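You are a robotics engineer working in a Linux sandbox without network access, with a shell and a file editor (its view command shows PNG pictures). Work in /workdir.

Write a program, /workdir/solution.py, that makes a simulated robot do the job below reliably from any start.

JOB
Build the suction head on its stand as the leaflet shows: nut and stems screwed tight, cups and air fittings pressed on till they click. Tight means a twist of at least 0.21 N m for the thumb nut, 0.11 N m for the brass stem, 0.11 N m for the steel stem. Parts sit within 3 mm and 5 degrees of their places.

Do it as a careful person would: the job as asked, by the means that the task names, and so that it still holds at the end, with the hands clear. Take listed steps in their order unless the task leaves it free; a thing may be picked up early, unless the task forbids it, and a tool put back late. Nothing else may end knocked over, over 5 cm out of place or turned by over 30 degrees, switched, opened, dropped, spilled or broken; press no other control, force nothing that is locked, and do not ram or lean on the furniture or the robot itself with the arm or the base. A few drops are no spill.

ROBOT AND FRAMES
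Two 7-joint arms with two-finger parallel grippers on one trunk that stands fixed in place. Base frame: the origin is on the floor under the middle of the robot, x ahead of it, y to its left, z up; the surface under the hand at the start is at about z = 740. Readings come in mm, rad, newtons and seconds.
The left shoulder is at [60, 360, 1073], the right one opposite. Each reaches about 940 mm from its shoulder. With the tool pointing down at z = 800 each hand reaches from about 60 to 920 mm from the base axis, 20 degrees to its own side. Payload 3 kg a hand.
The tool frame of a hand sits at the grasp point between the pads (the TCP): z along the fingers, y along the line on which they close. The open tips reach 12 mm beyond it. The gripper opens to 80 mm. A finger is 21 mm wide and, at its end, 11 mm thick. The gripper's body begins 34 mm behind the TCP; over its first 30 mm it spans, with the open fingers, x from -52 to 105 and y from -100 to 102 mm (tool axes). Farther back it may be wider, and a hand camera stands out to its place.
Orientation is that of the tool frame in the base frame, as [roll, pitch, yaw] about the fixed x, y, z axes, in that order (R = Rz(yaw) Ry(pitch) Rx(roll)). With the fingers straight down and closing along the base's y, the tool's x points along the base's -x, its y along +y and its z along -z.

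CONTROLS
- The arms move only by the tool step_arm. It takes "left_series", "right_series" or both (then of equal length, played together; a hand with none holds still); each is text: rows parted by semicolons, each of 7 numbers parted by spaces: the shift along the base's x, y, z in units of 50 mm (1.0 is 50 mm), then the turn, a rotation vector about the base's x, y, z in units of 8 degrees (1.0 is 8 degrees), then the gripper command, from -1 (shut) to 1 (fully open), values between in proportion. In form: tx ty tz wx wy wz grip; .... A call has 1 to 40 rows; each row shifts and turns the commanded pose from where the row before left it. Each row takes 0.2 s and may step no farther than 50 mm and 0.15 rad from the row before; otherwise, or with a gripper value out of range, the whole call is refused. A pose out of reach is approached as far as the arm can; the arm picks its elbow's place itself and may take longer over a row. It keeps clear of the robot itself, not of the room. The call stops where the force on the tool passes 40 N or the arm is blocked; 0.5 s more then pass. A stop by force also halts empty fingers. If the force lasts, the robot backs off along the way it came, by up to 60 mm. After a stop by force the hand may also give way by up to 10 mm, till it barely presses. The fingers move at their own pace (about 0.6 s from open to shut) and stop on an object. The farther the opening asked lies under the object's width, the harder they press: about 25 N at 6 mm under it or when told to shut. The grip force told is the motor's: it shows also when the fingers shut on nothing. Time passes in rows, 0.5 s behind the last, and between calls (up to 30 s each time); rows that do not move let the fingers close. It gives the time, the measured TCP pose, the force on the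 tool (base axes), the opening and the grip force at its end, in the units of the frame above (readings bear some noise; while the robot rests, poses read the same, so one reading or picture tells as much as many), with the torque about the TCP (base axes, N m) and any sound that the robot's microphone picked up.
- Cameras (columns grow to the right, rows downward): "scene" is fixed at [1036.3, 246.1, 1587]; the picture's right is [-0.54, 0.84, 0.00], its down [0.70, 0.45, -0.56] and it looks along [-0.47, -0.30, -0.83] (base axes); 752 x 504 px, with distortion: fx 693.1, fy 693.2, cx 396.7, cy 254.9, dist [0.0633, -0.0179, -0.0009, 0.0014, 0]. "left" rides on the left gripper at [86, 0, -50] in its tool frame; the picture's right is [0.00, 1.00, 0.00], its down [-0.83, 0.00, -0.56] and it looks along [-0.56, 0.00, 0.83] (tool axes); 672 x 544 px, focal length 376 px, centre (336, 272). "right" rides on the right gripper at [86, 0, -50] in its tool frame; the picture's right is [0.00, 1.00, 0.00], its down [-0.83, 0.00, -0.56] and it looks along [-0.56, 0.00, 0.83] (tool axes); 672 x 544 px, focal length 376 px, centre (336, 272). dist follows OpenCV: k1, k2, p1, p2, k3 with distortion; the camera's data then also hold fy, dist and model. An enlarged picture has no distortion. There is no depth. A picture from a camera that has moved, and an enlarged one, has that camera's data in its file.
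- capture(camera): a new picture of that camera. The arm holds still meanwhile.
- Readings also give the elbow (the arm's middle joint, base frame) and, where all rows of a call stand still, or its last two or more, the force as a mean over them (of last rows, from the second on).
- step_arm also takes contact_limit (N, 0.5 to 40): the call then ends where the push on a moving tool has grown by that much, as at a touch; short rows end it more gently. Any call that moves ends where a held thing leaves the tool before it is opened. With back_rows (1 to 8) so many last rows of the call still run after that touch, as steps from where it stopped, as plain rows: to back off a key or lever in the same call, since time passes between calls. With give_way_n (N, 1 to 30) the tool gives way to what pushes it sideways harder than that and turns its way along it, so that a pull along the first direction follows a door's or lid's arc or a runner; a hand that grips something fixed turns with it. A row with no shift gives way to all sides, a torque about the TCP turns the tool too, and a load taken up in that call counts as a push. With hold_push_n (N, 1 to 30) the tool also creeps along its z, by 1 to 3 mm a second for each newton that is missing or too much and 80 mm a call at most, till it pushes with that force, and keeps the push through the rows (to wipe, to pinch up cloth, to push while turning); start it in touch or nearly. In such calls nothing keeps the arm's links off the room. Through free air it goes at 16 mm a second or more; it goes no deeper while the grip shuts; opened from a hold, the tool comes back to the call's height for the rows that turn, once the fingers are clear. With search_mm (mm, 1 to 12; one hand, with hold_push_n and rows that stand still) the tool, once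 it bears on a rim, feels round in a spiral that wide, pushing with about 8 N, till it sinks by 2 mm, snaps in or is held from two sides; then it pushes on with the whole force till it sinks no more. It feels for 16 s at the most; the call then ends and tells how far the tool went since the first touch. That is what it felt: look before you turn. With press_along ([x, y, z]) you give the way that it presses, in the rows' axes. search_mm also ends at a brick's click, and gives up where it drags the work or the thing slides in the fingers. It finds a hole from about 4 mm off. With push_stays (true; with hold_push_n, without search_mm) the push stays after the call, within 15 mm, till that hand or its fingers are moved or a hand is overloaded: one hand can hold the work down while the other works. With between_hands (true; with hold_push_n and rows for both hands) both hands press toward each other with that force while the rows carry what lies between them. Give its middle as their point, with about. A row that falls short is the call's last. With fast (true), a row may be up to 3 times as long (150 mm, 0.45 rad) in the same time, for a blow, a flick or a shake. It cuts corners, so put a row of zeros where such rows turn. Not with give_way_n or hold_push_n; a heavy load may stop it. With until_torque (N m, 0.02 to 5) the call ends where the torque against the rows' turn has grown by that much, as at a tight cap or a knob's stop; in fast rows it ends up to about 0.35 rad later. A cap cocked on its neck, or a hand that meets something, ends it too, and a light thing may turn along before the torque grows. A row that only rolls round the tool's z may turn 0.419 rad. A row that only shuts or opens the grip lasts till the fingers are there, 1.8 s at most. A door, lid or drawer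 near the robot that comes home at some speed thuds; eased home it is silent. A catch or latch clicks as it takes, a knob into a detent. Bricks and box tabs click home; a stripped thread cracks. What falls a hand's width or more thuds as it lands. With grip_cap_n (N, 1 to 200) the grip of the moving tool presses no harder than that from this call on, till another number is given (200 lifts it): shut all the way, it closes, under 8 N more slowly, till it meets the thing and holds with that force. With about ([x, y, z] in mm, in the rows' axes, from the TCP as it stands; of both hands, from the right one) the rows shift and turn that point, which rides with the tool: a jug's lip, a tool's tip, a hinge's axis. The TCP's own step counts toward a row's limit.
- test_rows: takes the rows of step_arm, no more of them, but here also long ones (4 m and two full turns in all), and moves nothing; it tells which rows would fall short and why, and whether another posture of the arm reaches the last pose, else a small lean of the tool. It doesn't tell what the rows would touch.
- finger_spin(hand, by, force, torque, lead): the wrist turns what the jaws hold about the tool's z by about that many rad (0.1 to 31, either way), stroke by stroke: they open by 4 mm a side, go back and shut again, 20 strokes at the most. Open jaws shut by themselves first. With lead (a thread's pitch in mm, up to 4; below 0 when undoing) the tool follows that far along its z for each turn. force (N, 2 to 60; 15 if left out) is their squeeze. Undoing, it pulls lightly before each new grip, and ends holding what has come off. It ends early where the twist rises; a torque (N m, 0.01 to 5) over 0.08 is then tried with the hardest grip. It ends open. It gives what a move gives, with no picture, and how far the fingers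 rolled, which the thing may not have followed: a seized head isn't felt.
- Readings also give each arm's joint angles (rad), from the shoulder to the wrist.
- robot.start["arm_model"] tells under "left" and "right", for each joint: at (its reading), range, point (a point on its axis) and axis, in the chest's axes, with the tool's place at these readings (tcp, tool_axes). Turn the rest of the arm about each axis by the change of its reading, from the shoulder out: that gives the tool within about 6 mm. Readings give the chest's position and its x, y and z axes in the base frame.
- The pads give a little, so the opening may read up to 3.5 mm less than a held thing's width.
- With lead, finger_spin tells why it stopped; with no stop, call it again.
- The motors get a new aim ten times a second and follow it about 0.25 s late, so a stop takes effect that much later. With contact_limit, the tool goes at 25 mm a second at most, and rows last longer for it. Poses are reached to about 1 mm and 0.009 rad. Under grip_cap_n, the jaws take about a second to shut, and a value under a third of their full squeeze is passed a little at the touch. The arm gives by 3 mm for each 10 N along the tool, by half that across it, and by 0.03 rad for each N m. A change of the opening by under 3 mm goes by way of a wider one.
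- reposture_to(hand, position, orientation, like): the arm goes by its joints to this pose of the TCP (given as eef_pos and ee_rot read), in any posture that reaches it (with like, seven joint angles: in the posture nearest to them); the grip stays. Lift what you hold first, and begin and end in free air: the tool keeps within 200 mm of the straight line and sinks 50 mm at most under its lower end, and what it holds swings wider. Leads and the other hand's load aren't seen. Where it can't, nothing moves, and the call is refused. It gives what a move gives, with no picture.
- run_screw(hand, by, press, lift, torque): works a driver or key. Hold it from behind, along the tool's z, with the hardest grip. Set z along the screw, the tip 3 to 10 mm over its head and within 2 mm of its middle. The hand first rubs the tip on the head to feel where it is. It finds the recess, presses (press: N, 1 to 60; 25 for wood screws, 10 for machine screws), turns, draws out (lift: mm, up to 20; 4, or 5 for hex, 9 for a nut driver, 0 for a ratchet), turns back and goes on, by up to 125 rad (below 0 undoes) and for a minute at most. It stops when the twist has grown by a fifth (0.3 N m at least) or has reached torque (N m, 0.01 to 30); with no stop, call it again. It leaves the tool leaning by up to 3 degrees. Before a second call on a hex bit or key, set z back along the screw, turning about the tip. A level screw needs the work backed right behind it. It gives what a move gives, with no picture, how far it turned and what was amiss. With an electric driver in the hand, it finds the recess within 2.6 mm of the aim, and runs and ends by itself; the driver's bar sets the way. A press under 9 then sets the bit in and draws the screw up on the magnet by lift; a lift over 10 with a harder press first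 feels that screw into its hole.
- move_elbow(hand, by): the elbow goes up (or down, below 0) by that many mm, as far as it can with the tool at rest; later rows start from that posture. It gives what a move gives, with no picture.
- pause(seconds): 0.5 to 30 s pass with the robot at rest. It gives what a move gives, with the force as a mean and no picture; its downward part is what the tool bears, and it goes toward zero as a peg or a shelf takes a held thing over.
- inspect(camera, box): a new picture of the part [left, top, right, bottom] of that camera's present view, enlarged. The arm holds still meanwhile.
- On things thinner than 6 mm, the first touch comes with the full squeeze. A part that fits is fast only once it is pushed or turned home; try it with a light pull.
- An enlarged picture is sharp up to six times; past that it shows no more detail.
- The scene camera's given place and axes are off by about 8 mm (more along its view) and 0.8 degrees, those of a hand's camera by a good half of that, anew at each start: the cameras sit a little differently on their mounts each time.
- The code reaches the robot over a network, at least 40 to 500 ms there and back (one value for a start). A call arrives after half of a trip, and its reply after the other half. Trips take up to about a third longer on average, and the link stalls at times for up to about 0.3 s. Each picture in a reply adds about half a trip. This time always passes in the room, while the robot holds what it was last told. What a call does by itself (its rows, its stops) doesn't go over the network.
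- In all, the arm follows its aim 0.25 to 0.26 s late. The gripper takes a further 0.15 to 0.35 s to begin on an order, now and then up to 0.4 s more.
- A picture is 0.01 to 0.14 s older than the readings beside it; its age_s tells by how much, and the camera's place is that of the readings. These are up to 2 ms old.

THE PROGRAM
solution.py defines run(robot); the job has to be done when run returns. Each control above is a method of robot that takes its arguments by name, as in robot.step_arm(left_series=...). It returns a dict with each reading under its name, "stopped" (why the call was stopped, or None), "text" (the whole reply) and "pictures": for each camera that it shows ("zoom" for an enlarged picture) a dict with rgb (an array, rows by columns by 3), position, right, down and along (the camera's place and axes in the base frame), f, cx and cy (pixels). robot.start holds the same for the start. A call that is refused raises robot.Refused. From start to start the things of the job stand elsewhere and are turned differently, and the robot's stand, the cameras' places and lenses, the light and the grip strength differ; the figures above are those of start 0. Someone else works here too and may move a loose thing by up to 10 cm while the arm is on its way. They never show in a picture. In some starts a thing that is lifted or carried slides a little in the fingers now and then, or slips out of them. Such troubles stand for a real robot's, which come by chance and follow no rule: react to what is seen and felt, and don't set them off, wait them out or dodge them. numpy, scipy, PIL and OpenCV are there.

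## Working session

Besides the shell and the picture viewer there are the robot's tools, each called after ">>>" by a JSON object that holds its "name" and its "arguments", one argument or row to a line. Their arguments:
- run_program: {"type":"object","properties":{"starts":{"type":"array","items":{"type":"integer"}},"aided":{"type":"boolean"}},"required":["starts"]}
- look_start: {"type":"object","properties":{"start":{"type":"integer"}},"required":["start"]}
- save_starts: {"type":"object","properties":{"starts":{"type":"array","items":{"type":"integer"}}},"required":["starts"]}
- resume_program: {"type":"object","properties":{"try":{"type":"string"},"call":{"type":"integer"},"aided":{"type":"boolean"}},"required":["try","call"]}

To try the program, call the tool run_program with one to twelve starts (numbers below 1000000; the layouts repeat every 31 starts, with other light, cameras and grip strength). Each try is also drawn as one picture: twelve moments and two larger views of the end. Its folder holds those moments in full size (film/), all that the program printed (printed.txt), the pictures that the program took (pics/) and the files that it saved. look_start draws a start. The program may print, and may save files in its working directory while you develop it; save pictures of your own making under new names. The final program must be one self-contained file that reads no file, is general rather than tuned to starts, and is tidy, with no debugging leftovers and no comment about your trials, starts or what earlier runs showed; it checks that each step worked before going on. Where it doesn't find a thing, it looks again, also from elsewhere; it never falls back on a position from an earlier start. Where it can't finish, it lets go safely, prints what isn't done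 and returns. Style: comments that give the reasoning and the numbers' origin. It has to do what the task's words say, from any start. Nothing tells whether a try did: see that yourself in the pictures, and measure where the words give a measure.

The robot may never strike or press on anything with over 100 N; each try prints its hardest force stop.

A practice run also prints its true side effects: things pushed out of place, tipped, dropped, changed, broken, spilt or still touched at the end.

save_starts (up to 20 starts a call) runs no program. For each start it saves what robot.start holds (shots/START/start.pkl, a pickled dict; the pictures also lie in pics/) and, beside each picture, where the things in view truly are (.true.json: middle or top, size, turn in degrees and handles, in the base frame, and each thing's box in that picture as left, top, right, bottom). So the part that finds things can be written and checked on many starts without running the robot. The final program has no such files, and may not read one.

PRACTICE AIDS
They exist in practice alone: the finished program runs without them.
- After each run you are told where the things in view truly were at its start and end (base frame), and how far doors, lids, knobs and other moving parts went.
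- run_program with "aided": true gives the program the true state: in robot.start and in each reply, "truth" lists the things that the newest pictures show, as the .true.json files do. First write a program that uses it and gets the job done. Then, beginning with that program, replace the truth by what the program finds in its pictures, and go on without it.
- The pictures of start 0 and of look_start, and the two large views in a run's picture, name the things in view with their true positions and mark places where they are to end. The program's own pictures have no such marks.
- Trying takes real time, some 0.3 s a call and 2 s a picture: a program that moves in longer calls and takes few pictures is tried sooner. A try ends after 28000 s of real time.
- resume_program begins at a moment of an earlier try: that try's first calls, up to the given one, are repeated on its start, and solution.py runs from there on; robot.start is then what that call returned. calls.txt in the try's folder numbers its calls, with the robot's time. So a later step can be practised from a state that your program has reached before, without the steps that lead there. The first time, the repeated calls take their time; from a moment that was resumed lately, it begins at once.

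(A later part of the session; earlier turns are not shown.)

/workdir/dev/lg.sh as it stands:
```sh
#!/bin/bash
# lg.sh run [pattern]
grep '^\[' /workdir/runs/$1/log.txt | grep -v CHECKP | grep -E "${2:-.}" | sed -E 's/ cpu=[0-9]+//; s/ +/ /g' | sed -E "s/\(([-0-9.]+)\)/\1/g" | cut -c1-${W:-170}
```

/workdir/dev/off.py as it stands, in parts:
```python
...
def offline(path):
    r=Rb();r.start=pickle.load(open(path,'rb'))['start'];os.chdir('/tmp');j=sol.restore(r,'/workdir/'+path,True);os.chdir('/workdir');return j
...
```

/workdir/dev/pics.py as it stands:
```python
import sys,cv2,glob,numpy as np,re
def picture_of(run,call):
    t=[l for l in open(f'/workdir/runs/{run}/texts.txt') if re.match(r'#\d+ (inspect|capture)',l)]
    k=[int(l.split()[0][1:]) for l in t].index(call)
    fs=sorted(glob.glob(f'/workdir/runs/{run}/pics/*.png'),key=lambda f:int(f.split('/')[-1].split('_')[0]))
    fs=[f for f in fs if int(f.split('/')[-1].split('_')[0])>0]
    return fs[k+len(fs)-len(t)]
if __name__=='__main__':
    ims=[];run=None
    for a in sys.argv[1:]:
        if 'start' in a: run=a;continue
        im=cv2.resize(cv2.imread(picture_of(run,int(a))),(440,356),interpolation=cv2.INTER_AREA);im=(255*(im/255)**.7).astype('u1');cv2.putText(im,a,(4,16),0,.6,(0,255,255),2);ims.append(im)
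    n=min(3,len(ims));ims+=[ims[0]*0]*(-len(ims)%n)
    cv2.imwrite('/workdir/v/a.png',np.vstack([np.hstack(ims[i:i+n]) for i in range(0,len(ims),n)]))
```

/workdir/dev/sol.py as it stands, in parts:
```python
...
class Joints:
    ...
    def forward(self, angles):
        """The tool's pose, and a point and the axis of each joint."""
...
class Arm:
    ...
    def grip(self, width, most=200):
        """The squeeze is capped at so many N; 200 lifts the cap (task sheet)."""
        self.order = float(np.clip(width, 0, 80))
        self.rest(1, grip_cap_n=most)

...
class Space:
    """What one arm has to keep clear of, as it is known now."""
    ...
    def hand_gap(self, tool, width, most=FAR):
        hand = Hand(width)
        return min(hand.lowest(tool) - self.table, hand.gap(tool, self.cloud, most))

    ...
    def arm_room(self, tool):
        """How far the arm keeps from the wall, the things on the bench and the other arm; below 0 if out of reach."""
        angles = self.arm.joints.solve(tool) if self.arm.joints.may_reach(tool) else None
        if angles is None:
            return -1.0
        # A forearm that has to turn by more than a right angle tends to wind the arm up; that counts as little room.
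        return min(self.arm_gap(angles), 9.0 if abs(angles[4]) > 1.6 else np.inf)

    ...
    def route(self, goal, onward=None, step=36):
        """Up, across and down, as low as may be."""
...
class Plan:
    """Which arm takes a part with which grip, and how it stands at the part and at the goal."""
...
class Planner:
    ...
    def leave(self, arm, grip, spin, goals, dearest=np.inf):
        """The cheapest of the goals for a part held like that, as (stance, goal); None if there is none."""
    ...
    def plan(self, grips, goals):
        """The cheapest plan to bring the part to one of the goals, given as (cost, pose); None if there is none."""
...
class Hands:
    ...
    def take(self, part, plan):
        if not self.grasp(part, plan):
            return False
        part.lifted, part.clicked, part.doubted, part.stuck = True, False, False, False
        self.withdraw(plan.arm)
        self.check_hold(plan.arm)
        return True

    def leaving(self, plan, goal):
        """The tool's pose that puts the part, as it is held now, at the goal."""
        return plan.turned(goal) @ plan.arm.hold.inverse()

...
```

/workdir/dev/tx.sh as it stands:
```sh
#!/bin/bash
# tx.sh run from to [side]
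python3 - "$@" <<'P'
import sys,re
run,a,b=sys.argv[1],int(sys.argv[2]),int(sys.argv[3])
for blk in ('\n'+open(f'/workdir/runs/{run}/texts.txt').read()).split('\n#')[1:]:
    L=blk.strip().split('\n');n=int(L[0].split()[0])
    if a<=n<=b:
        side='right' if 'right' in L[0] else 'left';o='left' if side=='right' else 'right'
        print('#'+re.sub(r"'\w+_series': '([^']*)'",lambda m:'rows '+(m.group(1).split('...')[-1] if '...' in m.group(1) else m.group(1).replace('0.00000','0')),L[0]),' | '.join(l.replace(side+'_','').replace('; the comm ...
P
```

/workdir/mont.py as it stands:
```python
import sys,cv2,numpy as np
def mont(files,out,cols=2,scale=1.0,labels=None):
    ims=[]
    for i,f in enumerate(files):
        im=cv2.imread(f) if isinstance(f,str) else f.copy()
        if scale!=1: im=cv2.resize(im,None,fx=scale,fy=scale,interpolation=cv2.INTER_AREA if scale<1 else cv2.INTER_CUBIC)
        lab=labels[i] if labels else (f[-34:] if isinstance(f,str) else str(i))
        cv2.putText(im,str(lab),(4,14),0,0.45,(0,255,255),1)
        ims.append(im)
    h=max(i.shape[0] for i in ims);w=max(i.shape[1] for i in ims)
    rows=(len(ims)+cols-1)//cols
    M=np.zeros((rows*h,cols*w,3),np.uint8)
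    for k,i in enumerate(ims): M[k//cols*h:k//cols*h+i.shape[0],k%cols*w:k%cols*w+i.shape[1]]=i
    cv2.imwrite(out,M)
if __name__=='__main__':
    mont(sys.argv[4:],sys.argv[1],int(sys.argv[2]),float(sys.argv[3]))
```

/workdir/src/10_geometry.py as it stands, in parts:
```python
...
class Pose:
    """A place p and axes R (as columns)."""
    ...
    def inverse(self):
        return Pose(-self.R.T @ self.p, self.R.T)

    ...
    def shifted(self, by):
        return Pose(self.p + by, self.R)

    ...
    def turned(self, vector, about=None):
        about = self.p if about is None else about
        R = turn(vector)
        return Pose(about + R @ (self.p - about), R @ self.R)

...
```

>>> {"name": "run_program", "arguments": {
  "starts": [248,250,254,255,256,258,263,265,266,272,274,276]
}}

```text
start 248: the program ran to its end; ended at 1093 s after 359 calls; force stops 0; side effects: none; picture: runs/045_start248/film.png
truly, at the start (base frame, mm): tool flange middle [788.0, 43.0, 772.0], turned -90.0 degrees; spacer middle [587.0, 151.0, 747.0], turned -57.0 degrees; tool arm middle [676.0, -72.0, 745.0], turned -169.0 degrees; thick washer middle [506.0, -18.0, 744.0], turned -169.0 degrees; brass stem middle [443.0, -193.0, 770.0], turned 26.0 degrees; suction cup middle [467.0, -19.0, 753.0], turned 136.0 degrees; steel stem middle [725.0, -153.0, 770.0], turned -26.0 degrees; suction cup middle [526.0, 114.0, 750.0], turned 151.0 degrees; air fitting middle [538.0, -122.0, 754.0], turned -27.0 degrees; air fitting middle [631.0, -153.0, 754.0], turned -75.0 degrees; thumb nut middle [723.0, 101.0, 749.0], turned -161.0 degrees; leaflet middle [587.0, -330.0, 873.0], turned 177.0 degrees
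truly, at the end (base frame, mm): tool flange middle [635.0, 50.0, 802.0], turned -1.0 degrees; spacer middle [635.0, 50.0, 795.0], turned -1.0 degrees; tool arm middle [559.0, 50.0, 807.0], turned 180.0 degrees; thick washer middle [635.0, 49.0, 816.0], turned -153.0 degrees; brass stem middle [545.0, 50.0, 834.0], turned 56.0 degrees; suction cup middle [545.0, 50.0, 869.0], turned 151.0 degrees; steel stem middle [469.0, 50.0, 834.0], turned 93.0 degrees; suction cup middle [469.0, 50.0, 869.0], turned 6.0 degrees; air fitting middle [507.0, 50.0, 819.0], turned -132.0 degrees; air fitting middle [583.0, 50.0, 819.0], turned 45.0 degrees; thumb nut middle [635.0, 50.0, 829.0], turned -142.0 degrees; leaflet middle [587.0, -330.0, 873.0], turned 177.0 degrees
The tool flange is in place.
The spacer is in place.
Setback: the steel stem isn't where it should be.
The tool arm is in place.
The washer is in place.
The thumb nut is tight.
The brass stem is tight.
The steel stem is tight.
The black cup has clicked.
The orange cup has clicked.
The inner air fitting has clicked.
The outer air fitting has clicked.
The suction head is built.

start 250: the program ran to its end; ended at 1034 s after 355 calls; force stops 0; side effects: none; picture: runs/045_start250/film.png
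truly, at the start (base frame, mm): tool flange middle [630.0, 126.0, 772.0], turned 38.0 degrees; spacer middle [805.0, 10.0, 747.0], turned -124.0 degrees; tool arm middle [826.0, -137.0, 745.0], turned 13.0 degrees; thick washer middle [893.0, 75.0, 744.0], turned -147.0 degrees; brass stem middle [620.0, -34.0, 770.0], turned 177.0 degrees; suction cup middle [452.0, 49.0, 753.0], turned 71.0 degrees; steel stem middle [523.0, 120.0, 770.0], turned -117.0 degrees; suction cup middle [734.0, -163.0, 763.0], turned 147.0 degrees; air fitting middle [368.0, -10.0, 754.0], turned -31.0 degrees; air fitting middle [570.0, 45.0, 764.0], turned -18.0 degrees; thumb nut middle [437.0, 105.0, 749.0], turned 30.0 degrees; leaflet middle [590.0, -356.0, 873.0], turned -176.0 degrees
truly, at the end (base frame, mm): tool flange middle [685.0, 50.0, 802.0], turned -1.0 degrees; spacer middle [685.0, 49.0, 795.0], turned -1.0 degrees; tool arm middle [609.0, 50.0, 807.0], turned 180.0 degrees; thick washer middle [686.0, 50.0, 816.0], turned -52.0 degrees; brass stem middle [596.0, 50.0, 834.0], turned -168.0 degrees; suction cup middle [596.0, 50.0, 869.0], turned 146.0 degrees; steel stem middle [520.0, 50.0, 834.0], turned -108.0 degrees; suction cup middle [520.0, 50.0, 869.0], turned 161.0 degrees; air fitting middle [634.0, 50.0, 819.0], turned 58.0 degrees; air fitting middle [558.0, 50.0, 819.0], turned 147.0 degrees; thumb nut middle [685.0, 50.0, 829.0], turned -26.0 degrees; leaflet middle [590.0, -356.0, 873.0], turned -176.0 degrees
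The tool flange is in place.
The spacer is in place.
The tool arm is in place.
The washer is in place.
The thumb nut is tight.
The brass stem is tight.
The steel stem is tight.
The black cup has clicked.
The orange cup has clicked.
The inner air fitting has clicked.
The outer air fitting has clicked.
The suction head is built.

start 254: the program ran to its end; ended at 1148 s after 381 calls; force stops 0; side effects: none; picture: runs/045_start254/film.png
truly, at the start (base frame, mm): tool flange middle [821.0, 89.0, 772.0], turned 4.0 degrees; spacer middle [561.0, -49.0, 747.0], turned 77.0 degrees; tool arm middle [688.0, -130.0, 745.0], turned -180.0 degrees; thick washer middle [503.0, 121.0, 744.0], turned 76.0 degrees; brass stem middle [669.0, -190.0, 770.0], turned 28.0 degrees; suction cup middle [693.0, -95.0, 753.0], turned 162.0 degrees; steel stem middle [545.0, -161.0, 749.0], turned -117.0 degrees; suction cup middle [414.0, 31.0, 753.0], turned 114.0 degrees; air fitting middle [290.0, -138.0, 754.0], turned -160.0 degrees; air fitting middle [639.0, -59.0, 754.0], turned -167.0 degrees; thumb nut middle [865.0, 21.0, 749.0], turned 103.0 degrees; leaflet middle [511.0, -327.0, 873.0], turned -179.0 degrees; seal carton middle [875.0, -375.0, 755.0], turned -178.0 degrees
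truly, at the end (base frame, mm): tool flange middle [635.0, 50.0, 802.0], turned 180.0 degrees; spacer middle [636.0, 50.0, 795.0], turned 179.0 degrees; tool arm middle [559.0, 50.0, 807.0], turned -180.0 degrees; thick washer middle [636.0, 50.0, 816.0], turned 85.0 degrees; brass stem middle [546.0, 50.0, 834.0], turned -167.0 degrees; suction cup middle [546.0, 50.0, 869.0], turned 161.0 degrees; steel stem middle [470.0, 50.0, 834.0], turned -55.0 degrees; suction cup middle [470.0, 50.0, 869.0], turned -140.0 degrees; air fitting middle [508.0, 50.0, 819.0], turned -84.0 degrees; air fitting middle [584.0, 50.0, 819.0], turned -92.0 degrees; thumb nut middle [635.0, 50.0, 829.0], turned -175.0 degrees; leaflet middle [511.0, -327.0, 873.0], turned -179.0 degrees
The tool flange is in place.
The spacer is in place.
The tool arm is in place.
The washer is in place.
The thumb nut is tight.
The brass stem is tight.
The steel stem is tight.
The black cup has clicked.
The orange cup has clicked.
The inner air fitting has clicked.
The outer air fitting has clicked.
The suction head is built.

start 255: the program ran to its end; ended at 1199 s after 421 calls; force stops 1, the hardest at 40 N; side effects: none; picture: runs/045_start255/film.png
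truly, at the start (base frame, mm): tool flange middle [877.0, 48.0, 772.0], turned -158.0 degrees; spacer middle [601.0, -73.0, 747.0], turned -29.0 degrees; tool arm middle [680.0, -157.0, 745.0], turned 176.0 degrees; thick washer middle [780.0, 160.0, 744.0], turned -43.0 degrees; brass stem middle [558.0, 8.0, 761.0], turned -137.0 degrees; suction cup middle [426.0, -8.0, 753.0], turned 54.0 degrees; steel stem middle [364.0, 2.0, 770.0], turned -54.0 degrees; suction cup middle [711.0, -155.0, 763.0], turned 179.0 degrees; air fitting middle [315.0, -125.0, 754.0], turned -116.0 degrees; air fitting middle [384.0, -155.0, 754.0], turned 45.0 degrees; thumb nut middle [741.0, 59.0, 749.0], turned 45.0 degrees; leaflet middle [550.0, -368.0, 873.0], turned -168.0 degrees
truly, at the end (base frame, mm): tool flange middle [635.0, 50.0, 802.0], turned 0.0 degrees; spacer middle [635.0, 50.0, 795.0], turned -1.0 degrees; tool arm middle [558.0, 49.0, 807.0], turned -180.0 degrees; thick washer middle [634.0, 49.0, 816.0], turned -51.0 degrees; brass stem middle [545.0, 49.0, 834.0], turned 125.0 degrees; suction cup middle [545.0, 49.0, 869.0], turned 69.0 degrees; steel stem middle [469.0, 49.0, 834.0], turned -17.0 degrees; suction cup middle [469.0, 49.0, 869.0], turned -135.0 degrees; air fitting middle [583.0, 49.0, 819.0], turned 135.0 degrees; thumb nut middle [635.0, 50.0, 829.0], turned -24.0 degrees; leaflet middle [550.0, -368.0, 873.0], turned -168.0 degrees
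The tool flange is in place.
The spacer is in place.
Setback: the brass stem isn't where it should be.
Setback: the tool arm has slid in the fingers.
The tool arm is in place.
The washer is in place.
The thumb nut is tight.
The brass stem is tight.
The steel stem is tight.
The black cup has clicked.
The orange cup has clicked.
The inner air fitting has clicked.
Setback: the left hand fell short.
The outer air fitting has clicked.
The suction head is built.

start 256: the program ran to its end; ended at 1023 s after 349 calls; force stops 0; side effects: none; picture: runs/045_start256/film.png
truly, at the start (base frame, mm): tool flange middle [824.0, 75.0, 772.0], turned 38.0 degrees; spacer middle [550.0, 228.0, 747.0], turned -30.0 degrees; tool arm middle [768.0, 209.0, 745.0], turned -130.0 degrees; thick washer middle [752.0, -4.0, 744.0], turned 94.0 degrees; brass stem middle [675.0, 45.0, 770.0], turned 118.0 degrees; suction cup middle [698.0, 190.0, 753.0], turned 68.0 degrees; steel stem middle [569.0, -224.0, 770.0], turned 67.0 degrees; suction cup middle [624.0, 239.0, 753.0], turned 178.0 degrees; air fitting middle [628.0, -89.0, 754.0], turned -71.0 degrees; air fitting middle [517.0, 90.0, 764.0], turned 81.0 degrees; thumb nut middle [671.0, 316.0, 749.0], turned 85.0 degrees; leaflet middle [848.0, -172.0, 873.0], turned -139.0 degrees
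truly, at the end (base frame, mm): tool flange middle [590.0, 166.0, 802.0], turned -136.0 degrees; spacer middle [590.0, 166.0, 795.0], turned -136.0 degrees; tool arm middle [536.0, 112.0, 807.0], turned -135.0 degrees; thick washer middle [589.0, 166.0, 816.0], turned 97.0 degrees; brass stem middle [527.0, 102.0, 834.0], turned 125.0 degrees; suction cup middle [527.0, 102.0, 869.0], turned 26.0 degrees; steel stem middle [473.0, 48.0, 834.0], turned 71.0 degrees; suction cup middle [473.0, 48.0, 869.0], turned 72.0 degrees; air fitting middle [554.0, 129.0, 819.0], turned 19.0 degrees; air fitting middle [500.0, 75.0, 819.0], turned 8.0 degrees; thumb nut middle [590.0, 166.0, 829.0], turned 43.0 degrees
Setback: the tool flange isn't where it should be.
The tool flange is in place.
The spacer is in place.
The tool arm is in place.
The washer is in place.
The thumb nut is tight.
The brass stem is tight.
The steel stem is tight.
The black cup has clicked.
Setback: the orange cup doesn't click.
The orange cup has clicked.
The inner air fitting has clicked.
The outer air fitting has clicked.
The suction head is built.

start 258: the program ran to its end; ended at 1237 s after 357 calls; force stops 0; side effects: none; picture: runs/045_start258/film.png
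truly, at the start (base frame, mm): tool flange middle [774.0, -2.0, 772.0], turned 65.0 degrees; spacer middle [869.0, -24.0, 747.0], turned 71.0 degrees; tool arm middle [634.0, -166.0, 745.0], turned -1.0 degrees; thick washer middle [577.0, -99.0, 744.0], turned 165.0 degrees; brass stem middle [476.0, -72.0, 770.0], turned -105.0 degrees; suction cup middle [581.0, 6.0, 762.0], turned -149.0 degrees; steel stem middle [480.0, -224.0, 770.0], turned 172.0 degrees; suction cup middle [296.0, -124.0, 753.0], turned 149.0 degrees; air fitting middle [350.0, -51.0, 754.0], turned -53.0 degrees; air fitting middle [391.0, -219.0, 754.0], turned -79.0 degrees; thumb nut middle [796.0, -93.0, 749.0], turned -80.0 degrees; leaflet middle [542.0, -389.0, 873.0], turned 170.0 degrees; seal carton middle [875.0, -425.0, 755.0], turned -178.0 degrees; seal carton middle [872.0, -482.0, 755.0], turned 177.0 degrees
truly, at the end (base frame, mm): tool flange middle [635.0, -1.0, 802.0], turned 0.0 degrees; spacer middle [635.0, 0.0, 795.0], turned -1.0 degrees; tool arm middle [558.0, 0.0, 807.0], turned -180.0 degrees; thick washer middle [635.0, 0.0, 816.0], turned 140.0 degrees; brass stem middle [545.0, -1.0, 834.0], turned -105.0 degrees; suction cup middle [545.0, -1.0, 869.0], turned -93.0 degrees; steel stem middle [469.0, -1.0, 834.0], turned 172.0 degrees; suction cup middle [469.0, -1.0, 869.0], turned -151.0 degrees; air fitting middle [507.0, -1.0, 819.0], turned -68.0 degrees; air fitting middle [583.0, 0.0, 819.0], turned -154.0 degrees; thumb nut middle [635.0, -1.0, 829.0], turned -91.0 degrees; leaflet middle [542.0, -389.0, 873.0], turned 170.0 degrees
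The tool flange is in place.
The spacer is in place.
The tool arm is in place.
The washer is in place.
The thumb nut is tight.
The brass stem is tight.
The steel stem is tight.
The black cup has clicked.
The orange cup has clicked.
The inner air fitting has clicked.
The outer air fitting has clicked.
The suction head is built.

start 263: the program ran to its end; ended at 926 s after 316 calls; force stops 0; side effects: none; picture: runs/045_start263/film.png
truly, at the start (base frame, mm): tool flange middle [874.0, 191.0, 772.0], turned -12.0 degrees; spacer middle [636.0, 71.0, 747.0], turned -121.0 degrees; tool arm middle [785.0, 51.0, 745.0], turned -120.0 degrees; thick washer middle [720.0, 349.0, 744.0], turned 24.0 degrees; brass stem middle [671.0, -69.0, 770.0], turned -109.0 degrees; suction cup middle [613.0, 244.0, 752.0], turned -75.0 degrees; steel stem middle [403.0, -62.0, 770.0], turned 122.0 degrees; suction cup middle [458.0, -178.0, 753.0], turned 141.0 degrees; air fitting middle [555.0, -214.0, 754.0], turned -108.0 degrees; air fitting middle [426.0, -125.0, 754.0], turned 4.0 degrees; thumb nut middle [382.0, 50.0, 749.0], turned 42.0 degrees; leaflet middle [833.0, -176.0, 873.0], turned -127.0 degrees
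truly, at the end (base frame, mm): tool flange middle [591.0, 166.0, 802.0], turned 45.0 degrees; tool arm middle [537.0, 112.0, 807.0], turned -135.0 degrees; thick washer middle [590.0, 166.0, 816.0], turned 9.0 degrees; brass stem middle [527.0, 102.0, 834.0], turned -108.0 degrees; suction cup middle [527.0, 102.0, 869.0], turned 140.0 degrees; steel stem middle [474.0, 49.0, 834.0], turned 143.0 degrees; suction cup middle [474.0, 49.0, 869.0], turned 171.0 degrees; air fitting middle [554.0, 129.0, 819.0], turned 57.0 degrees; air fitting middle [500.0, 75.0, 819.0], turned 5.0 degrees; thumb nut middle [591.0, 166.0, 829.0], turned 6.0 degrees
The tool flange is in place.
The spacer is in place.
The tool arm is in place.
The washer is in place.
The thumb nut is tight.
The brass stem is tight.
The steel stem is tight.
The black cup has clicked.
The orange cup has clicked.
The inner air fitting has clicked.
The outer air fitting has clicked.
The suction head is built.

start 265: the program ran to its end; ended at 1226 s after 392 calls; force stops 0; side effects: none; picture: runs/045_start265/film.png
truly, at the start (base frame, mm): tool flange middle [801.0, 4.0, 772.0], turned 67.0 degrees; spacer middle [589.0, -117.0, 747.0], turned 159.0 degrees; tool arm middle [759.0, -106.0, 745.0], turned -177.0 degrees; thick washer middle [728.0, -30.0, 744.0], turned -91.0 degrees; brass stem middle [440.0, 14.0, 780.0], turned 109.0 degrees; suction cup middle [688.0, -1.0, 763.0], turned -166.0 degrees; steel stem middle [401.0, 66.0, 770.0], turned 143.0 degrees; suction cup middle [521.0, -184.0, 753.0], turned -179.0 degrees; air fitting middle [580.0, -194.0, 754.0], turned -7.0 degrees; air fitting middle [576.0, -22.0, 764.0], turned -51.0 degrees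; thumb nut middle [472.0, -213.0, 749.0], turned -158.0 degrees; leaflet middle [529.0, -415.0, 873.0], turned -172.0 degrees
truly, at the end (base frame, mm): tool flange middle [635.0, 0.0, 802.0], turned 180.0 degrees; spacer middle [635.0, 0.0, 795.0], turned 180.0 degrees; tool arm middle [558.0, -1.0, 807.0], turned -180.0 degrees; thick washer middle [635.0, -1.0, 816.0], turned -150.0 degrees; brass stem middle [545.0, -1.0, 834.0], turned 80.0 degrees; suction cup middle [545.0, -1.0, 869.0], turned 44.0 degrees; steel stem middle [469.0, -1.0, 834.0], turned 144.0 degrees; suction cup middle [469.0, -1.0, 869.0], turned -88.0 degrees; air fitting middle [583.0, -1.0, 819.0], turned -66.0 degrees; air fitting middle [507.0, -1.0, 819.0], turned 114.0 degrees; thumb nut middle [635.0, 0.0, 829.0], turned 163.0 degrees; leaflet middle [529.0, -415.0, 873.0], turned -172.0 degrees
Setback: the tool flange isn't where it should be.
The tool flange is in place.
The spacer is in place.
The tool arm is in place.
The washer is in place.
The thumb nut is tight.
The brass stem is tight.
The steel stem is tight.
The black cup has clicked.
The orange cup has clicked.
The inner air fitting has clicked.
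The outer air fitting has clicked.
The outer air fitting has clicked.
The suction head is built.

start 266: the program ran to its end; ended at 1299 s after 395 calls; force stops 0; side effects: none; picture: runs/045_start266/film.png
truly, at the start (base frame, mm): tool flange middle [827.0, 102.0, 772.0], turned 116.0 degrees; spacer middle [793.0, -63.0, 747.0], turned -9.0 degrees; tool arm middle [678.0, -170.0, 745.0], turned 162.0 degrees; thick washer middle [630.0, -30.0, 744.0], turned -107.0 degrees; brass stem middle [327.0, 21.0, 770.0], turned 73.0 degrees; suction cup middle [723.0, -119.0, 753.0], turned 63.0 degrees; steel stem middle [316.0, -122.0, 770.0], turned -30.0 degrees; suction cup middle [352.0, -189.0, 753.0], turned -35.0 degrees; air fitting middle [477.0, -16.0, 747.0], turned -178.0 degrees; air fitting middle [538.0, -61.0, 754.0], turned -156.0 degrees; thumb nut middle [692.0, 133.0, 749.0], turned -61.0 degrees; leaflet middle [537.0, -363.0, 873.0], turned 174.0 degrees
truly, at the end (base frame, mm): tool flange middle [635.0, 50.0, 802.0], turned 179.0 degrees; spacer middle [635.0, 50.0, 795.0], turned -1.0 degrees; tool arm middle [559.0, 50.0, 807.0], turned 180.0 degrees; thick washer middle [635.0, 50.0, 816.0], turned -129.0 degrees; brass stem middle [545.0, 50.0, 834.0], turned 88.0 degrees; suction cup middle [545.0, 50.0, 869.0], turned 93.0 degrees; steel stem middle [469.0, 50.0, 834.0], turned 5.0 degrees; suction cup middle [469.0, 50.0, 869.0], turned -20.0 degrees; air fitting middle [583.0, 50.0, 819.0], turned 116.0 degrees; air fitting middle [507.0, 50.0, 819.0], turned -156.0 degrees; thumb nut middle [635.0, 50.0, 829.0], turned -81.0 degrees; leaflet middle [537.0, -363.0, 873.0], turned 174.0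 degrees
Setback: the tool flange isn't where it should be.
Setback: the tool flange has slipped.
The tool flange is in place.
The spacer is in place.
The tool arm is in place.
The washer is in place.
The thumb nut is tight.
The brass stem is tight.
The steel stem is tight.
The black cup has clicked.
The orange cup has clicked.
The inner air fitting has clicked.
The outer air fitting has clicked.
The suction head is built.

start 272: the program ran to its end; ended at 1046 s after 323 calls; force stops 0; side effects: none; picture: runs/045_start272/film.png
truly, at the start (base frame, mm): tool flange middle [764.0, 23.0, 772.0], turned -31.0 degrees; spacer middle [611.0, 141.0, 747.0], turned 51.0 degrees; tool arm middle [803.0, -126.0, 745.0], turned -3.0 degrees; thick washer middle [558.0, -86.0, 744.0], turned 2.0 degrees; brass stem middle [542.0, 70.0, 780.0], turned 15.0 degrees; suction cup middle [445.0, -111.0, 769.0], turned -30.0 degrees; steel stem middle [550.0, -43.0, 770.0], turned 102.0 degrees; suction cup middle [711.0, -54.0, 753.0], turned 77.0 degrees; air fitting middle [562.0, -189.0, 754.0], turned 18.0 degrees; air fitting middle [611.0, -100.0, 754.0], turned -84.0 degrees; thumb nut middle [690.0, -193.0, 749.0], turned -73.0 degrees; leaflet middle [523.0, -358.0, 873.0], turned -178.0 degrees; seal carton middle [875.0, -375.0, 755.0], turned -178.0 degrees; seal carton middle [872.0, -432.0, 755.0], turned 177.0 degrees
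truly, at the end (base frame, mm): tool flange middle [635.0, 50.0, 802.0], turned -1.0 degrees; spacer middle [635.0, 50.0, 795.0], turned 178.0 degrees; tool arm middle [558.0, 49.0, 807.0], turned -180.0 degrees; thick washer middle [634.0, 50.0, 816.0], turned -9.0 degrees; brass stem middle [545.0, 49.0, 834.0], turned -61.0 degrees; suction cup middle [545.0, 49.0, 869.0], turned -14.0 degrees; steel stem middle [469.0, 49.0, 834.0], turned 119.0 degrees; suction cup middle [469.0, 49.0, 869.0], turned 94.0 degrees; air fitting middle [583.0, 49.0, 819.0], turned -42.0 degrees; air fitting middle [507.0, 49.0, 819.0], turned -9.0 degrees; thumb nut middle [635.0, 50.0, 829.0], turned -97.0 degrees; leaflet middle [523.0, -358.0, 873.0], turned -178.0 degrees
The tool flange is in place.
The spacer is in place.
The tool arm is in place.
The washer is in place.
The thumb nut is tight.
The brass stem is tight.
The steel stem is tight.
The black cup has clicked.
The orange cup has clicked.
The inner air fitting has clicked.
The outer air fitting has clicked.
The suction head is built.

start 274: the program ran to its end; ended at 390 s after 168 calls; force stops 0; side effects: sh arm is still touched; picture: runs/045_start274/film.png
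truly, at the start (base frame, mm): tool flange middle [861.0, -7.0, 772.0], turned -14.0 degrees; spacer middle [750.0, 15.0, 747.0], turned 100.0 degrees; tool arm middle [702.0, -143.0, 745.0], turned 173.0 degrees; thick washer middle [550.0, -164.0, 744.0], turned 105.0 degrees; brass stem middle [581.0, -55.0, 770.0], turned -169.0 degrees; suction cup middle [597.0, 110.0, 752.0], turned 29.0 degrees; steel stem middle [569.0, 46.0, 780.0], turned -159.0 degrees; suction cup middle [373.0, -89.0, 769.0], turned 168.0 degrees; air fitting middle [543.0, -46.0, 754.0], turned 156.0 degrees; air fitting middle [343.0, 94.0, 754.0], turned -171.0 degrees; thumb nut middle [659.0, -50.0, 749.0], turned -35.0 degrees; leaflet middle [577.0, -356.0, 873.0], turned -171.0 degrees
truly, at the end (base frame, mm): tool flange middle [635.0, 50.0, 802.0], turned 0.0 degrees; spacer middle [636.0, 49.0, 795.0], turned 180.0 degrees; tool arm middle [550.0, 362.0, 1222.0], turned 0.0 degrees; thick washer middle [550.0, -164.0, 744.0], turned 105.0 degrees; brass stem middle [581.0, -55.0, 770.0], turned -169.0 degrees; suction cup middle [597.0, 110.0, 752.0], turned 29.0 degrees; steel stem middle [360.0, 36.0, 770.0], turned 142.0 degrees; suction cup middle [373.0, -89.0, 769.0], turned 168.0 degrees; air fitting middle [543.0, -46.0, 754.0], turned 156.0 degrees; air fitting middle [343.0, 94.0, 754.0], turned -171.0 degrees; thumb nut middle [659.0, -50.0, 749.0], turned -35.0 degrees; leaflet middle [577.0, -356.0, 873.0], turned -171.0 degrees
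The tool flange is in place.
The spacer is in place.
Setback: the tool arm has slid in the fingers.
Setback: there is no free way for the left hand.
Setback: there is no free way for the left hand.
Setback: there is no free way for the left hand.
Setback: there is no free way for the left hand.
Setback: there is no free way for the left hand.
Setback: there is no free way for the left hand.
Setback: there is no free way for the left hand.
Setback: there is no free way for the left hand.
Setback: there is no free way for the left hand.
Setback: there is no free way for the left hand.
Setback: there is no free way for the left hand.
Giving up: there is no free way for the left hand.
While standing back: there is no free way for the left hand.
While standing back: there is no free way for the left hand.
Not done: tool arm, washer, thumb nut, brass stem, steel stem, black cup, orange cup, inner air fitting, outer air fitting

start 276: the program ran to its end; ended at 1092 s after 365 calls; force stops 0; side effects: none; picture: runs/045_start276/film.png
truly, at the start (base frame, mm): tool flange middle [880.0, 103.0, 772.0], turned -145.0 degrees; spacer middle [839.0, 15.0, 747.0], turned 20.0 degrees; tool arm middle [670.0, -103.0, 745.0], turned 159.0 degrees; thick washer middle [851.0, -65.0, 744.0], turned 162.0 degrees; brass stem middle [463.0, 56.0, 780.0], turned 58.0 degrees; suction cup middle [785.0, -98.0, 753.0], turned -89.0 degrees; steel stem middle [524.0, -27.0, 770.0], turned -6.0 degrees; suction cup middle [479.0, -167.0, 753.0], turned -81.0 degrees; air fitting middle [607.0, -14.0, 754.0], turned 170.0 degrees; air fitting middle [435.0, -184.0, 754.0], turned -122.0 degrees; thumb nut middle [755.0, 108.0, 749.0], turned 86.0 degrees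; leaflet middle [591.0, -340.0, 873.0], turned 176.0 degrees; seal carton middle [875.0, -375.0, 755.0], turned -178.0 degrees; seal carton middle [872.0, -432.0, 755.0], turned 177.0 degrees
truly, at the end (base frame, mm): tool flange middle [635.0, 50.0, 802.0], turned -1.0 degrees; spacer middle [635.0, 50.0, 795.0], turned 179.0 degrees; tool arm middle [558.0, 50.0, 807.0], turned 180.0 degrees; thick washer middle [635.0, 49.0, 816.0], turned 52.0 degrees; brass stem middle [545.0, 50.0, 834.0], turned 32.0 degrees; suction cup middle [545.0, 50.0, 869.0], turned -59.0 degrees; steel stem middle [469.0, 50.0, 834.0], turned 1.0 degrees; suction cup middle [469.0, 50.0, 869.0], turned -51.0 degrees; air fitting middle [507.0, 50.0, 819.0], turned -176.0 degrees; air fitting middle [583.0, 50.0, 819.0], turned -32.0 degrees; thumb nut middle [635.0, 50.0, 829.0], turned 14.0 degrees; leaflet middle [591.0, -340.0, 873.0], turned 176.0 degrees
The tool flange is in place.
Setback: the spacer has slipped.
The spacer is in place.
The tool arm is in place.
The washer is in place.
The thumb nut is tight.
The brass stem is tight.
The steel stem is tight.
The black cup has clicked.
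The orange cup has clicked.
The inner air fitting has clicked.
The outer air fitting has clicked.
The suction head is built.
```

```bash
cd /workdir && dev/lg.sh 045_start274 | awk -F'[[ ]' '$2>=100' | cut -c1-150 | head -40; ls runs/045_start274/*.pkl | tail -4; cat dev/off.py | head -30; grep -n "def offline" -A14 dev/plan2.py
```

```text
[100 t=214] hold steel stem 0.000 [-0. 0. -0.62] 0.000 0.575 0.462 16.900
[103 t=222] put down steel stem [ 0.4 0.2 -0.97] [-0.6 -0.1 0.6] True
[106 t=226] sight steel stem [-0.27 0.52 0. ] -0.000 0.848 0.501
[106 t=226] plan tool arm ('left', 1.19, ([-0.3 , 0. , -0.96]), 67, ([ 0. , 0. , 15.87]), (59.181000000000004, ([ 0., 0., 50.])), (59.181000000000004,
[109 t=232] sight tool arm [-0.32 -0.4 -0. ] -0.000 0.982 0.646
[112 t=238] width 45.000 45.181 [ 0.41 0.62 -0.98] 200
[114 t=241] hold arm [ 0.19 -0.01 -0.62] [ 0.41 -1.39 2.84] 0.812 0 0 45.000
[119 t=247] stud [-0.25 0.48 -0.04] -0.003 0.801
[121 t=249] hold arm [-1.91 0.05 7.3 ] [ 0.7 140.83 -0.89] 0.928 0 0 45.000
[123 t=252] dip [ 0.85 -0.85 26.93] [-0.56 0.57 -0.34] False
[124 t=252] hold arm [-0.27 0.01 1.69] [ 0.59 30.4 -0.23] 0.968 0 0 45.000
[126 t=256] dip [-1.17 -0.15 27.32] [ 0.78 0.1 -0.12] False
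[127 t=256] hold arm [-0.73 0.03 6.41] [ 0.22 115.14 -0.61] 0.975 0 0 45.000
[127 t=256] SETBACK the tool arm has slid in the fingers
[129 t=260] elbow [ 0.3 0.41 0.25 2.12 -0.33 0.53 -2.34] True None
[131 t=266] unwound [ 0.51 -0.06 0.13 2.04 -0. 1.15 -2.5 ] [ 492.2 35.6 1109.8] None
[131 t=266] SETBACK there is no free way for the left hand
[132 t=270] elbow [ 0.51 -0.06 0.13 2.04 -0. 1.15 -2.5 ] True None
[134 t=274] unwound [ 0.51 -0.06 0.13 2.04 -0. 1.15 -2.5 ] [ 492.6 36.5 1109.8] None
[134 t=274] SETBACK there is no free way for the left hand
[135 t=279] elbow [ 0.51 -0.06 0.13 2.04 -0. 1.15 -2.5 ] True None
[137 t=283] unwound [ 0.51 -0.06 0.13 2.04 -0. 1.15 -2.5 ] [ 492.1 36.6 1109.9] None
[137 t=283] SETBACK there is no free way for the left hand
[138 t=290] elbow [ 0.51 -0.06 0.13 2.04 -0. 1.15 -2.5 ] True None
[140 t=294] unwound [ 0.51 -0.06 0.13 2.04 -0. 1.15 -2.5 ] [ 492.1 36.7 1109.7] None
[140 t=294] SETBACK there is no free way for the left hand
[141 t=301] elbow [ 0.51 -0.06 0.13 2.04 -0. 1.15 -2.5 ] True None
[143 t=305] unwound [ 0.51 -0.06 0.13 2.04 -0. 1.15 -2.5 ] [ 492.7 36.7 1109.7] None
[143 t=305] SETBACK there is no free way for the left hand
[144 t=311] elbow [ 0.51 -0.06 0.13 2.04 -0. 1.15 -2.5 ] True None
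[146 t=315] unwound [ 0.51 -0.06 0.13 2.04 -0. 1.15 -2.5 ] [ 492.7 36.4 1109.8] None
[146 t=315] SETBACK there is no free way for the left hand
[147 t=322] elbow [ 0.51 -0.06 0.13 2.04 -0. 1.15 -2.5 ] True None
[149 t=326] unwound [ 0.51 -0.06 0.13 2.04 -0. 1.15 -2.5 ] [ 492.5 36.2 1110.3] None
[149 t=326] SETBACK there is no free way for the left hand
[150 t=332] elbow [ 0.51 -0.06 0.13 2.04 -0. 1.15 -2.5 ] True None
[152 t=336] unwound [ 0.51 -0.06 0.13 2.04 -0. 1.15 -2.5 ] [ 492.3 37.1 1109.5] None
[152 t=336] SETBACK there is no free way for the left hand
[153 t=341] elbow [ 0.51 -0.06 0.13 2.04 -0. 1.15 -2.5 ] True None
[155 t=346] unwound [ 0.51 -0.06 0.13 2.04 -0. 1.15 -2.5 ] [ 492.6 36.7 1109.7] None
runs/045_start274/state_66.pkl
runs/045_start274/state_75.pkl
runs/045_start274/state_82.pkl
runs/045_start274/state_93.pkl
from util import *
import os,sol
os.chdir('/tmp');exec(open('/workdir/dev/harness.py').read(),vars(sol));os.chdir('/workdir')
sol.note=lambda *w:print(*[f'{x:.3f}' if isinstance(x,(float,np.floating)) else x for x in w]);sol.checkpoint=lambda *a:None
np.set_printoptions(precision=2,suppress=True,linewidth=200)
class Rb:
    Refused=Exception
def offline(path):
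    r=Rb();r.start=pickle.load(open(path,'rb'))['start'];os.chdir('/tmp');j=sol.restore(r,'/workdir/'+path,True);os.chdir('/workdir');return j
from pics import picture_of
def views(run,calls,cam,width=80):
    V=[]
    for c in calls:
        v=View(pic(picture_of(run,c)),cam);v.screens=fingers(v.tool,width);V.append(v)
    return V
```

View /workdir/runs/045_start274/film.png

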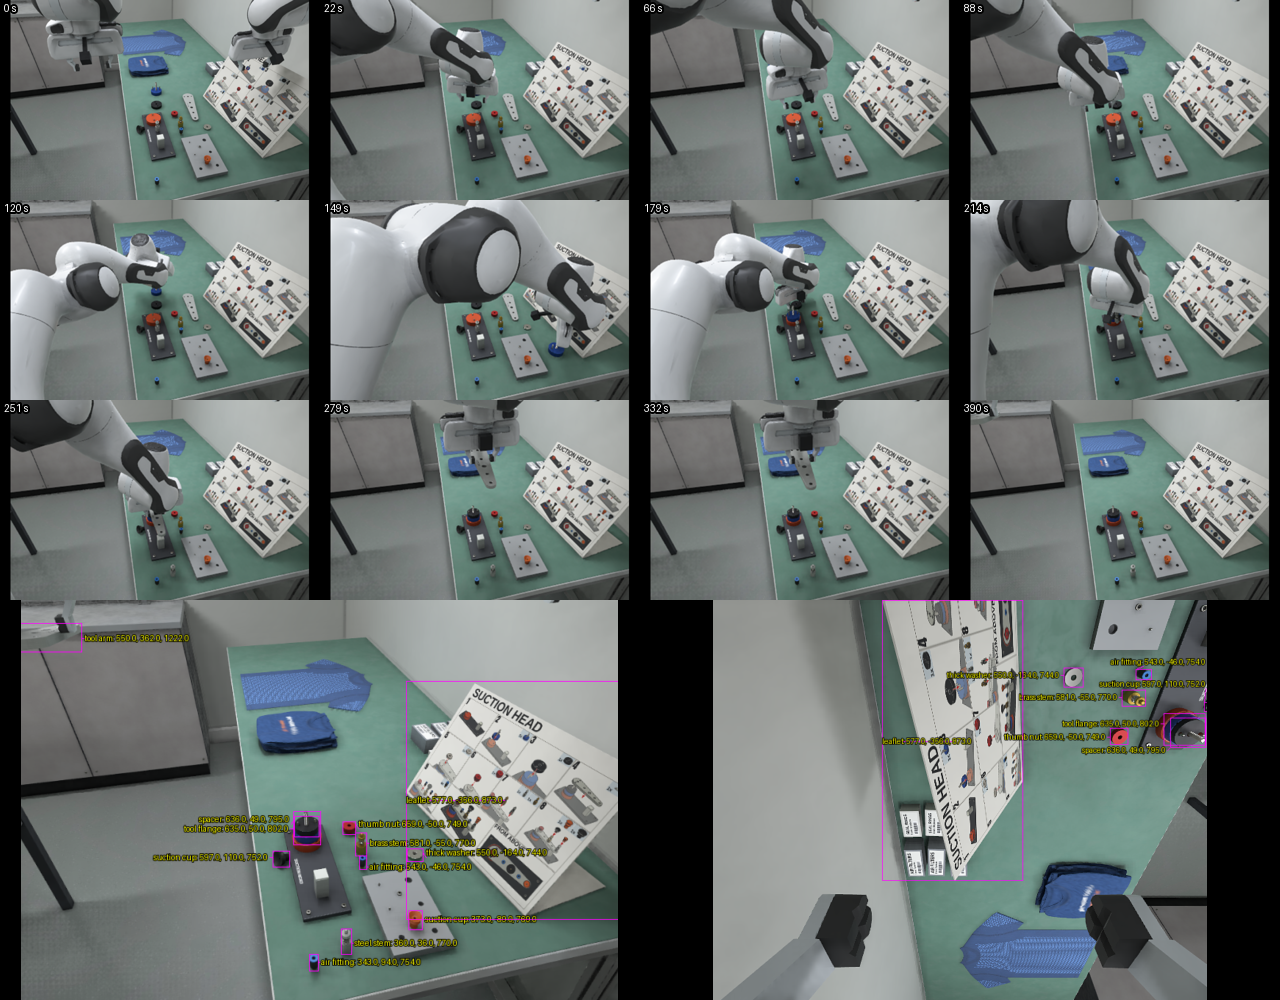

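```bash
cd /workdir && ls runs/045_start274/*.pkl | sed 's/.*state_//' | sort -n | tr '\n' ' '; cat dev/r.sh; cat dev/util.py | head -12; cat > dev/h1.py <<'E'
from off import *
job=offline('runs/045_start274/state_114.pkl');b=job.bench;arm=b.working
part=arm.load;plan=arm.plan
# pivot as logged: 0.286 rad about the part's y through the pads
pose=arm.pose@arm.hold
pose=pose.turned(pose.R[:,1]*0.286,arm.pose.p+8*arm.pose.axis);arm.hold=arm.pose.inverse()@pose
arm.angles=np.array([0.51,-0.06,0.13,2.04,0,1.15,-2.5]);arm.pose=arm.joints.forward(arm.angles)[0];part.pose=arm.pose@arm.hold
places=b.places(part,0.0);print(len(places))
lv=Planner(b,part).leave(arm,plan.grip,plan.take.spin,places);print(lv and (lv[0],lv[1].p,lv[1].yaw))
p=Plan(arm,plan.grip,plan.take,*(lv or (plan.take,arm.origin)))
tool=job.hands.leaving(p,p.goal);nom=plan.grip.tool(p.goal,p.leave.spin)
sp=Space(b,arm)
print('tool',tool.p,tool.axis,'nominal',nom.p,nom.axis)
print('room',sp.arm_room(tool),sp.arm_room(nom),'hand gap',sp.hand_gap(tool,45),sp.hand_gap(nom,45), 'failed', sp.route(tool.shifted(p.leave.way),tool) is None)
E
dev/r.sh dev/h1.py
```

```text
28.pkl 40.pkl 46.pkl 59.pkl 66.pkl 75.pkl 82.pkl 93.pkl 106.pkl 114.pkl #!/bin/bash
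# r.sh script [args]: runs a dev script with a time limit
cd /workdir; OMP_NUM_THREADS=1 OPENBLAS_NUM_THREADS=1 PYTHONPATH=$PYTHONPATH:dev timeout -s INT ${T:-90} python3 -u "$@" 2>&1 | grep -v "^    \|^  File.*\(lay\|plan2\)" | tail -${N:-40} | cut -c1-${W:-200}
import json,glob,pickle,sys,time
from sol import *
from mont import mont
np.set_printoptions(precision=3,suppress=True,linewidth=200)
def pic(f):
    j=json.load(open(f[:-4]+'.json'));j['rgb']=cv2.imread(f)[...,::-1].copy();return j
def draw(view,things,others=(),crop=None,gamma=.7,size=None):
    im=(255*(np.clip(view.rgb,0,255)/255)**gamma).astype('u1')[...,::-1].copy()
    k=1;o=np.zeros(2)
    if crop is not None:
        c=view.pixels(crop[0]);h=crop[1]*view.scale(crop[0])/2;k=(size or 400)/(2*h);o=c-h
        im=cv2.warpAffine(im,np.array([[k,0,-o[0]*k],[0,k,-o[1]*k]]),(size or 400,)*2,flags=cv2.INTER_CUBIC)
24
(Stance(cost=np.float64(2.617729518523015), spin=np.float64(0.0), opening=59.181000000000004, way=array([ 0.,  0., 50.])), array([ 654.06, -194.06,  740.04]), 2.356194490192345)
tool [ 608.76 -148.51  755.81] [ 0.01 -0.01 -1.  ] nominal [ 606.69 -146.69  755.91] [ 0.21 -0.21 -0.96]
room 85.58833368716799 53.85939069472994 hand gap 3.6108263186791874 1.2999999999999545 failed False
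```

```bash
cd /workdir && dev/tx.sh 045_start274 126 131 | cut -c1-330; grep -A12 "^#128 " runs/045_start274/texts.txt | grep -E "joint angles" | head -1
```

```text
#126 step_arm {rows x6, 'contact_limit': 5} time_s: 255.6 | eef_pos: [570.1, 49.8, 847.1] | ee_rot: [-3.138, -0.131, -0.002] | contact_force: [-0.7, -0.4, -1.8] | gripper_width: 45.0 | finger_force: 24.9
#127 capture {'camera': 'left'} 
#128 step_arm {rows x3, 'contact_limit': 15} time_s: 257.6 | eef_pos: [568.3, 48.8, 870.4] | ee_rot: [-3.138, -0.131, -0.002] | contact_force: [-1.1, -0.1, -1.6] | gripper_width: 45.0 | finger_force: 24.6
#129 move_elbow {'hand': 'left', 'by': 100} time_s: 260.4 | eef_pos: [568.7, 49.2, 869.8] | ee_rot: [-3.138, -0.131, -0.002] | contact_force: [0.1, -0.4, -2.3] | gripper_width: 45.0 | finger_force: 24.8 | left hand out of reach, approached as far as the arm can: row 1
#130 step_arm {rows x9} time_s: 264.6 | eef_pos: [491.8, 33.9, 1110.6] | ee_rot: [-3.142, -0.016, 0.0] | contact_force: [-0.8, 1.1, -1.6] | gripper_width: 45.0 | finger_force: 24.8
#131 reposture_to {'hand': 'left', 'position': [492.52189985971756, 36.66329750364997, 1110.0427675227088], 'like': '[0.5234518282735962, -0.055800435673743765, 0.11919190918624...x1', 'orientation': [-3.1402616021266834, -0.01302749052843244, -0.001389820073634418]} time_s: 265.8 | eef_pos: [492.2, 35.6, 1109.8] | ee_rot: [-3.1
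left_joint angles: [0.304, 0.408, 0.246, 2.126, -0.332, 0.531, -2.337]
```

```bash
cd /workdir && cat > dev/h1.py <<'E'
from off import *
job=offline('runs/045_start274/state_114.pkl');b=job.bench;arm=b.working
part=arm.load;plan=arm.plan
pose=arm.pose@arm.hold
pose=pose.turned(pose.R[:,1]*0.286,arm.pose.p+8*arm.pose.axis);arm.hold=arm.pose.inverse()@pose
for ang,p,r in (([0.304, 0.408, 0.246, 2.126, -0.332, 0.531, -2.337],[568.3, 48.8, 870.4],[-3.138, -0.131, -0.002]),([0.51,-0.06,0.13,2.04,0,1.15,-2.5],[492.2, 35.6, 1109.8],[-3.14,-0.013,0])):
    arm.angles=np.array(ang);arm.pose=Pose(p,Rotation.from_euler('xyz',r).as_matrix());part.pose=arm.pose@arm.hold
    places=b.places(part,0.0);print(len(places))
    lv=Planner(b,part).leave(arm,plan.grip,plan.take.spin,places);print(lv and (lv[0],lv[1].p,lv[1].yaw))
    p=Plan(arm,plan.grip,plan.take,*(lv or (plan.take,arm.origin)))
    tool=job.hands.leaving(p,p.goal);nom=plan.grip.tool(p.goal,p.leave.spin)
    sp=Space(b,arm)
    print('tool',tool.p,tool.axis,'nominal',nom.p,nom.axis)
    print('room',sp.arm_room(tool),sp.arm_room(nom),'hand gap',sp.hand_gap(tool,45),sp.hand_gap(nom,45), 'failed', sp.route(tool.shifted(p.leave.way),tool) is None)
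    arm.failures+=1;b.blocked.append(tool)
E
dev/r.sh dev/h1.py
```

```text
24
(Stance(cost=np.float64(2.0635279069826558), spin=np.float64(0.0), opening=59.181000000000004, way=array([ 0.,  0., 50.])), array([ 772.46, -124.  ,  740.04]), 3.141592653589793)
tool [ 708.22 -123.82  755.81] [ 0.01 -0.   -1.  ] nominal [ 705.46 -124.    755.91] [ 0.3  -0.   -0.96]
room -1.0 71.23696228825543 hand gap 3.6108263186791874 1.2999999999999545 failed True
24
(Stance(cost=np.float64(2.204844531518222), spin=np.float64(0.0), opening=59.181000000000004, way=array([ 0.,  0., 50.])), array([ 772.46, -124.  ,  740.04]), 3.141592653589793)
tool [ 708.22 -123.82  755.81] [ 0.01 -0.   -1.  ] nominal [ 705.46 -124.    755.91] [ 0.3  -0.   -0.96]
room -1.0 71.23696228825543 hand gap 3.6108263186791874 1.2999999999999545 failed True
```

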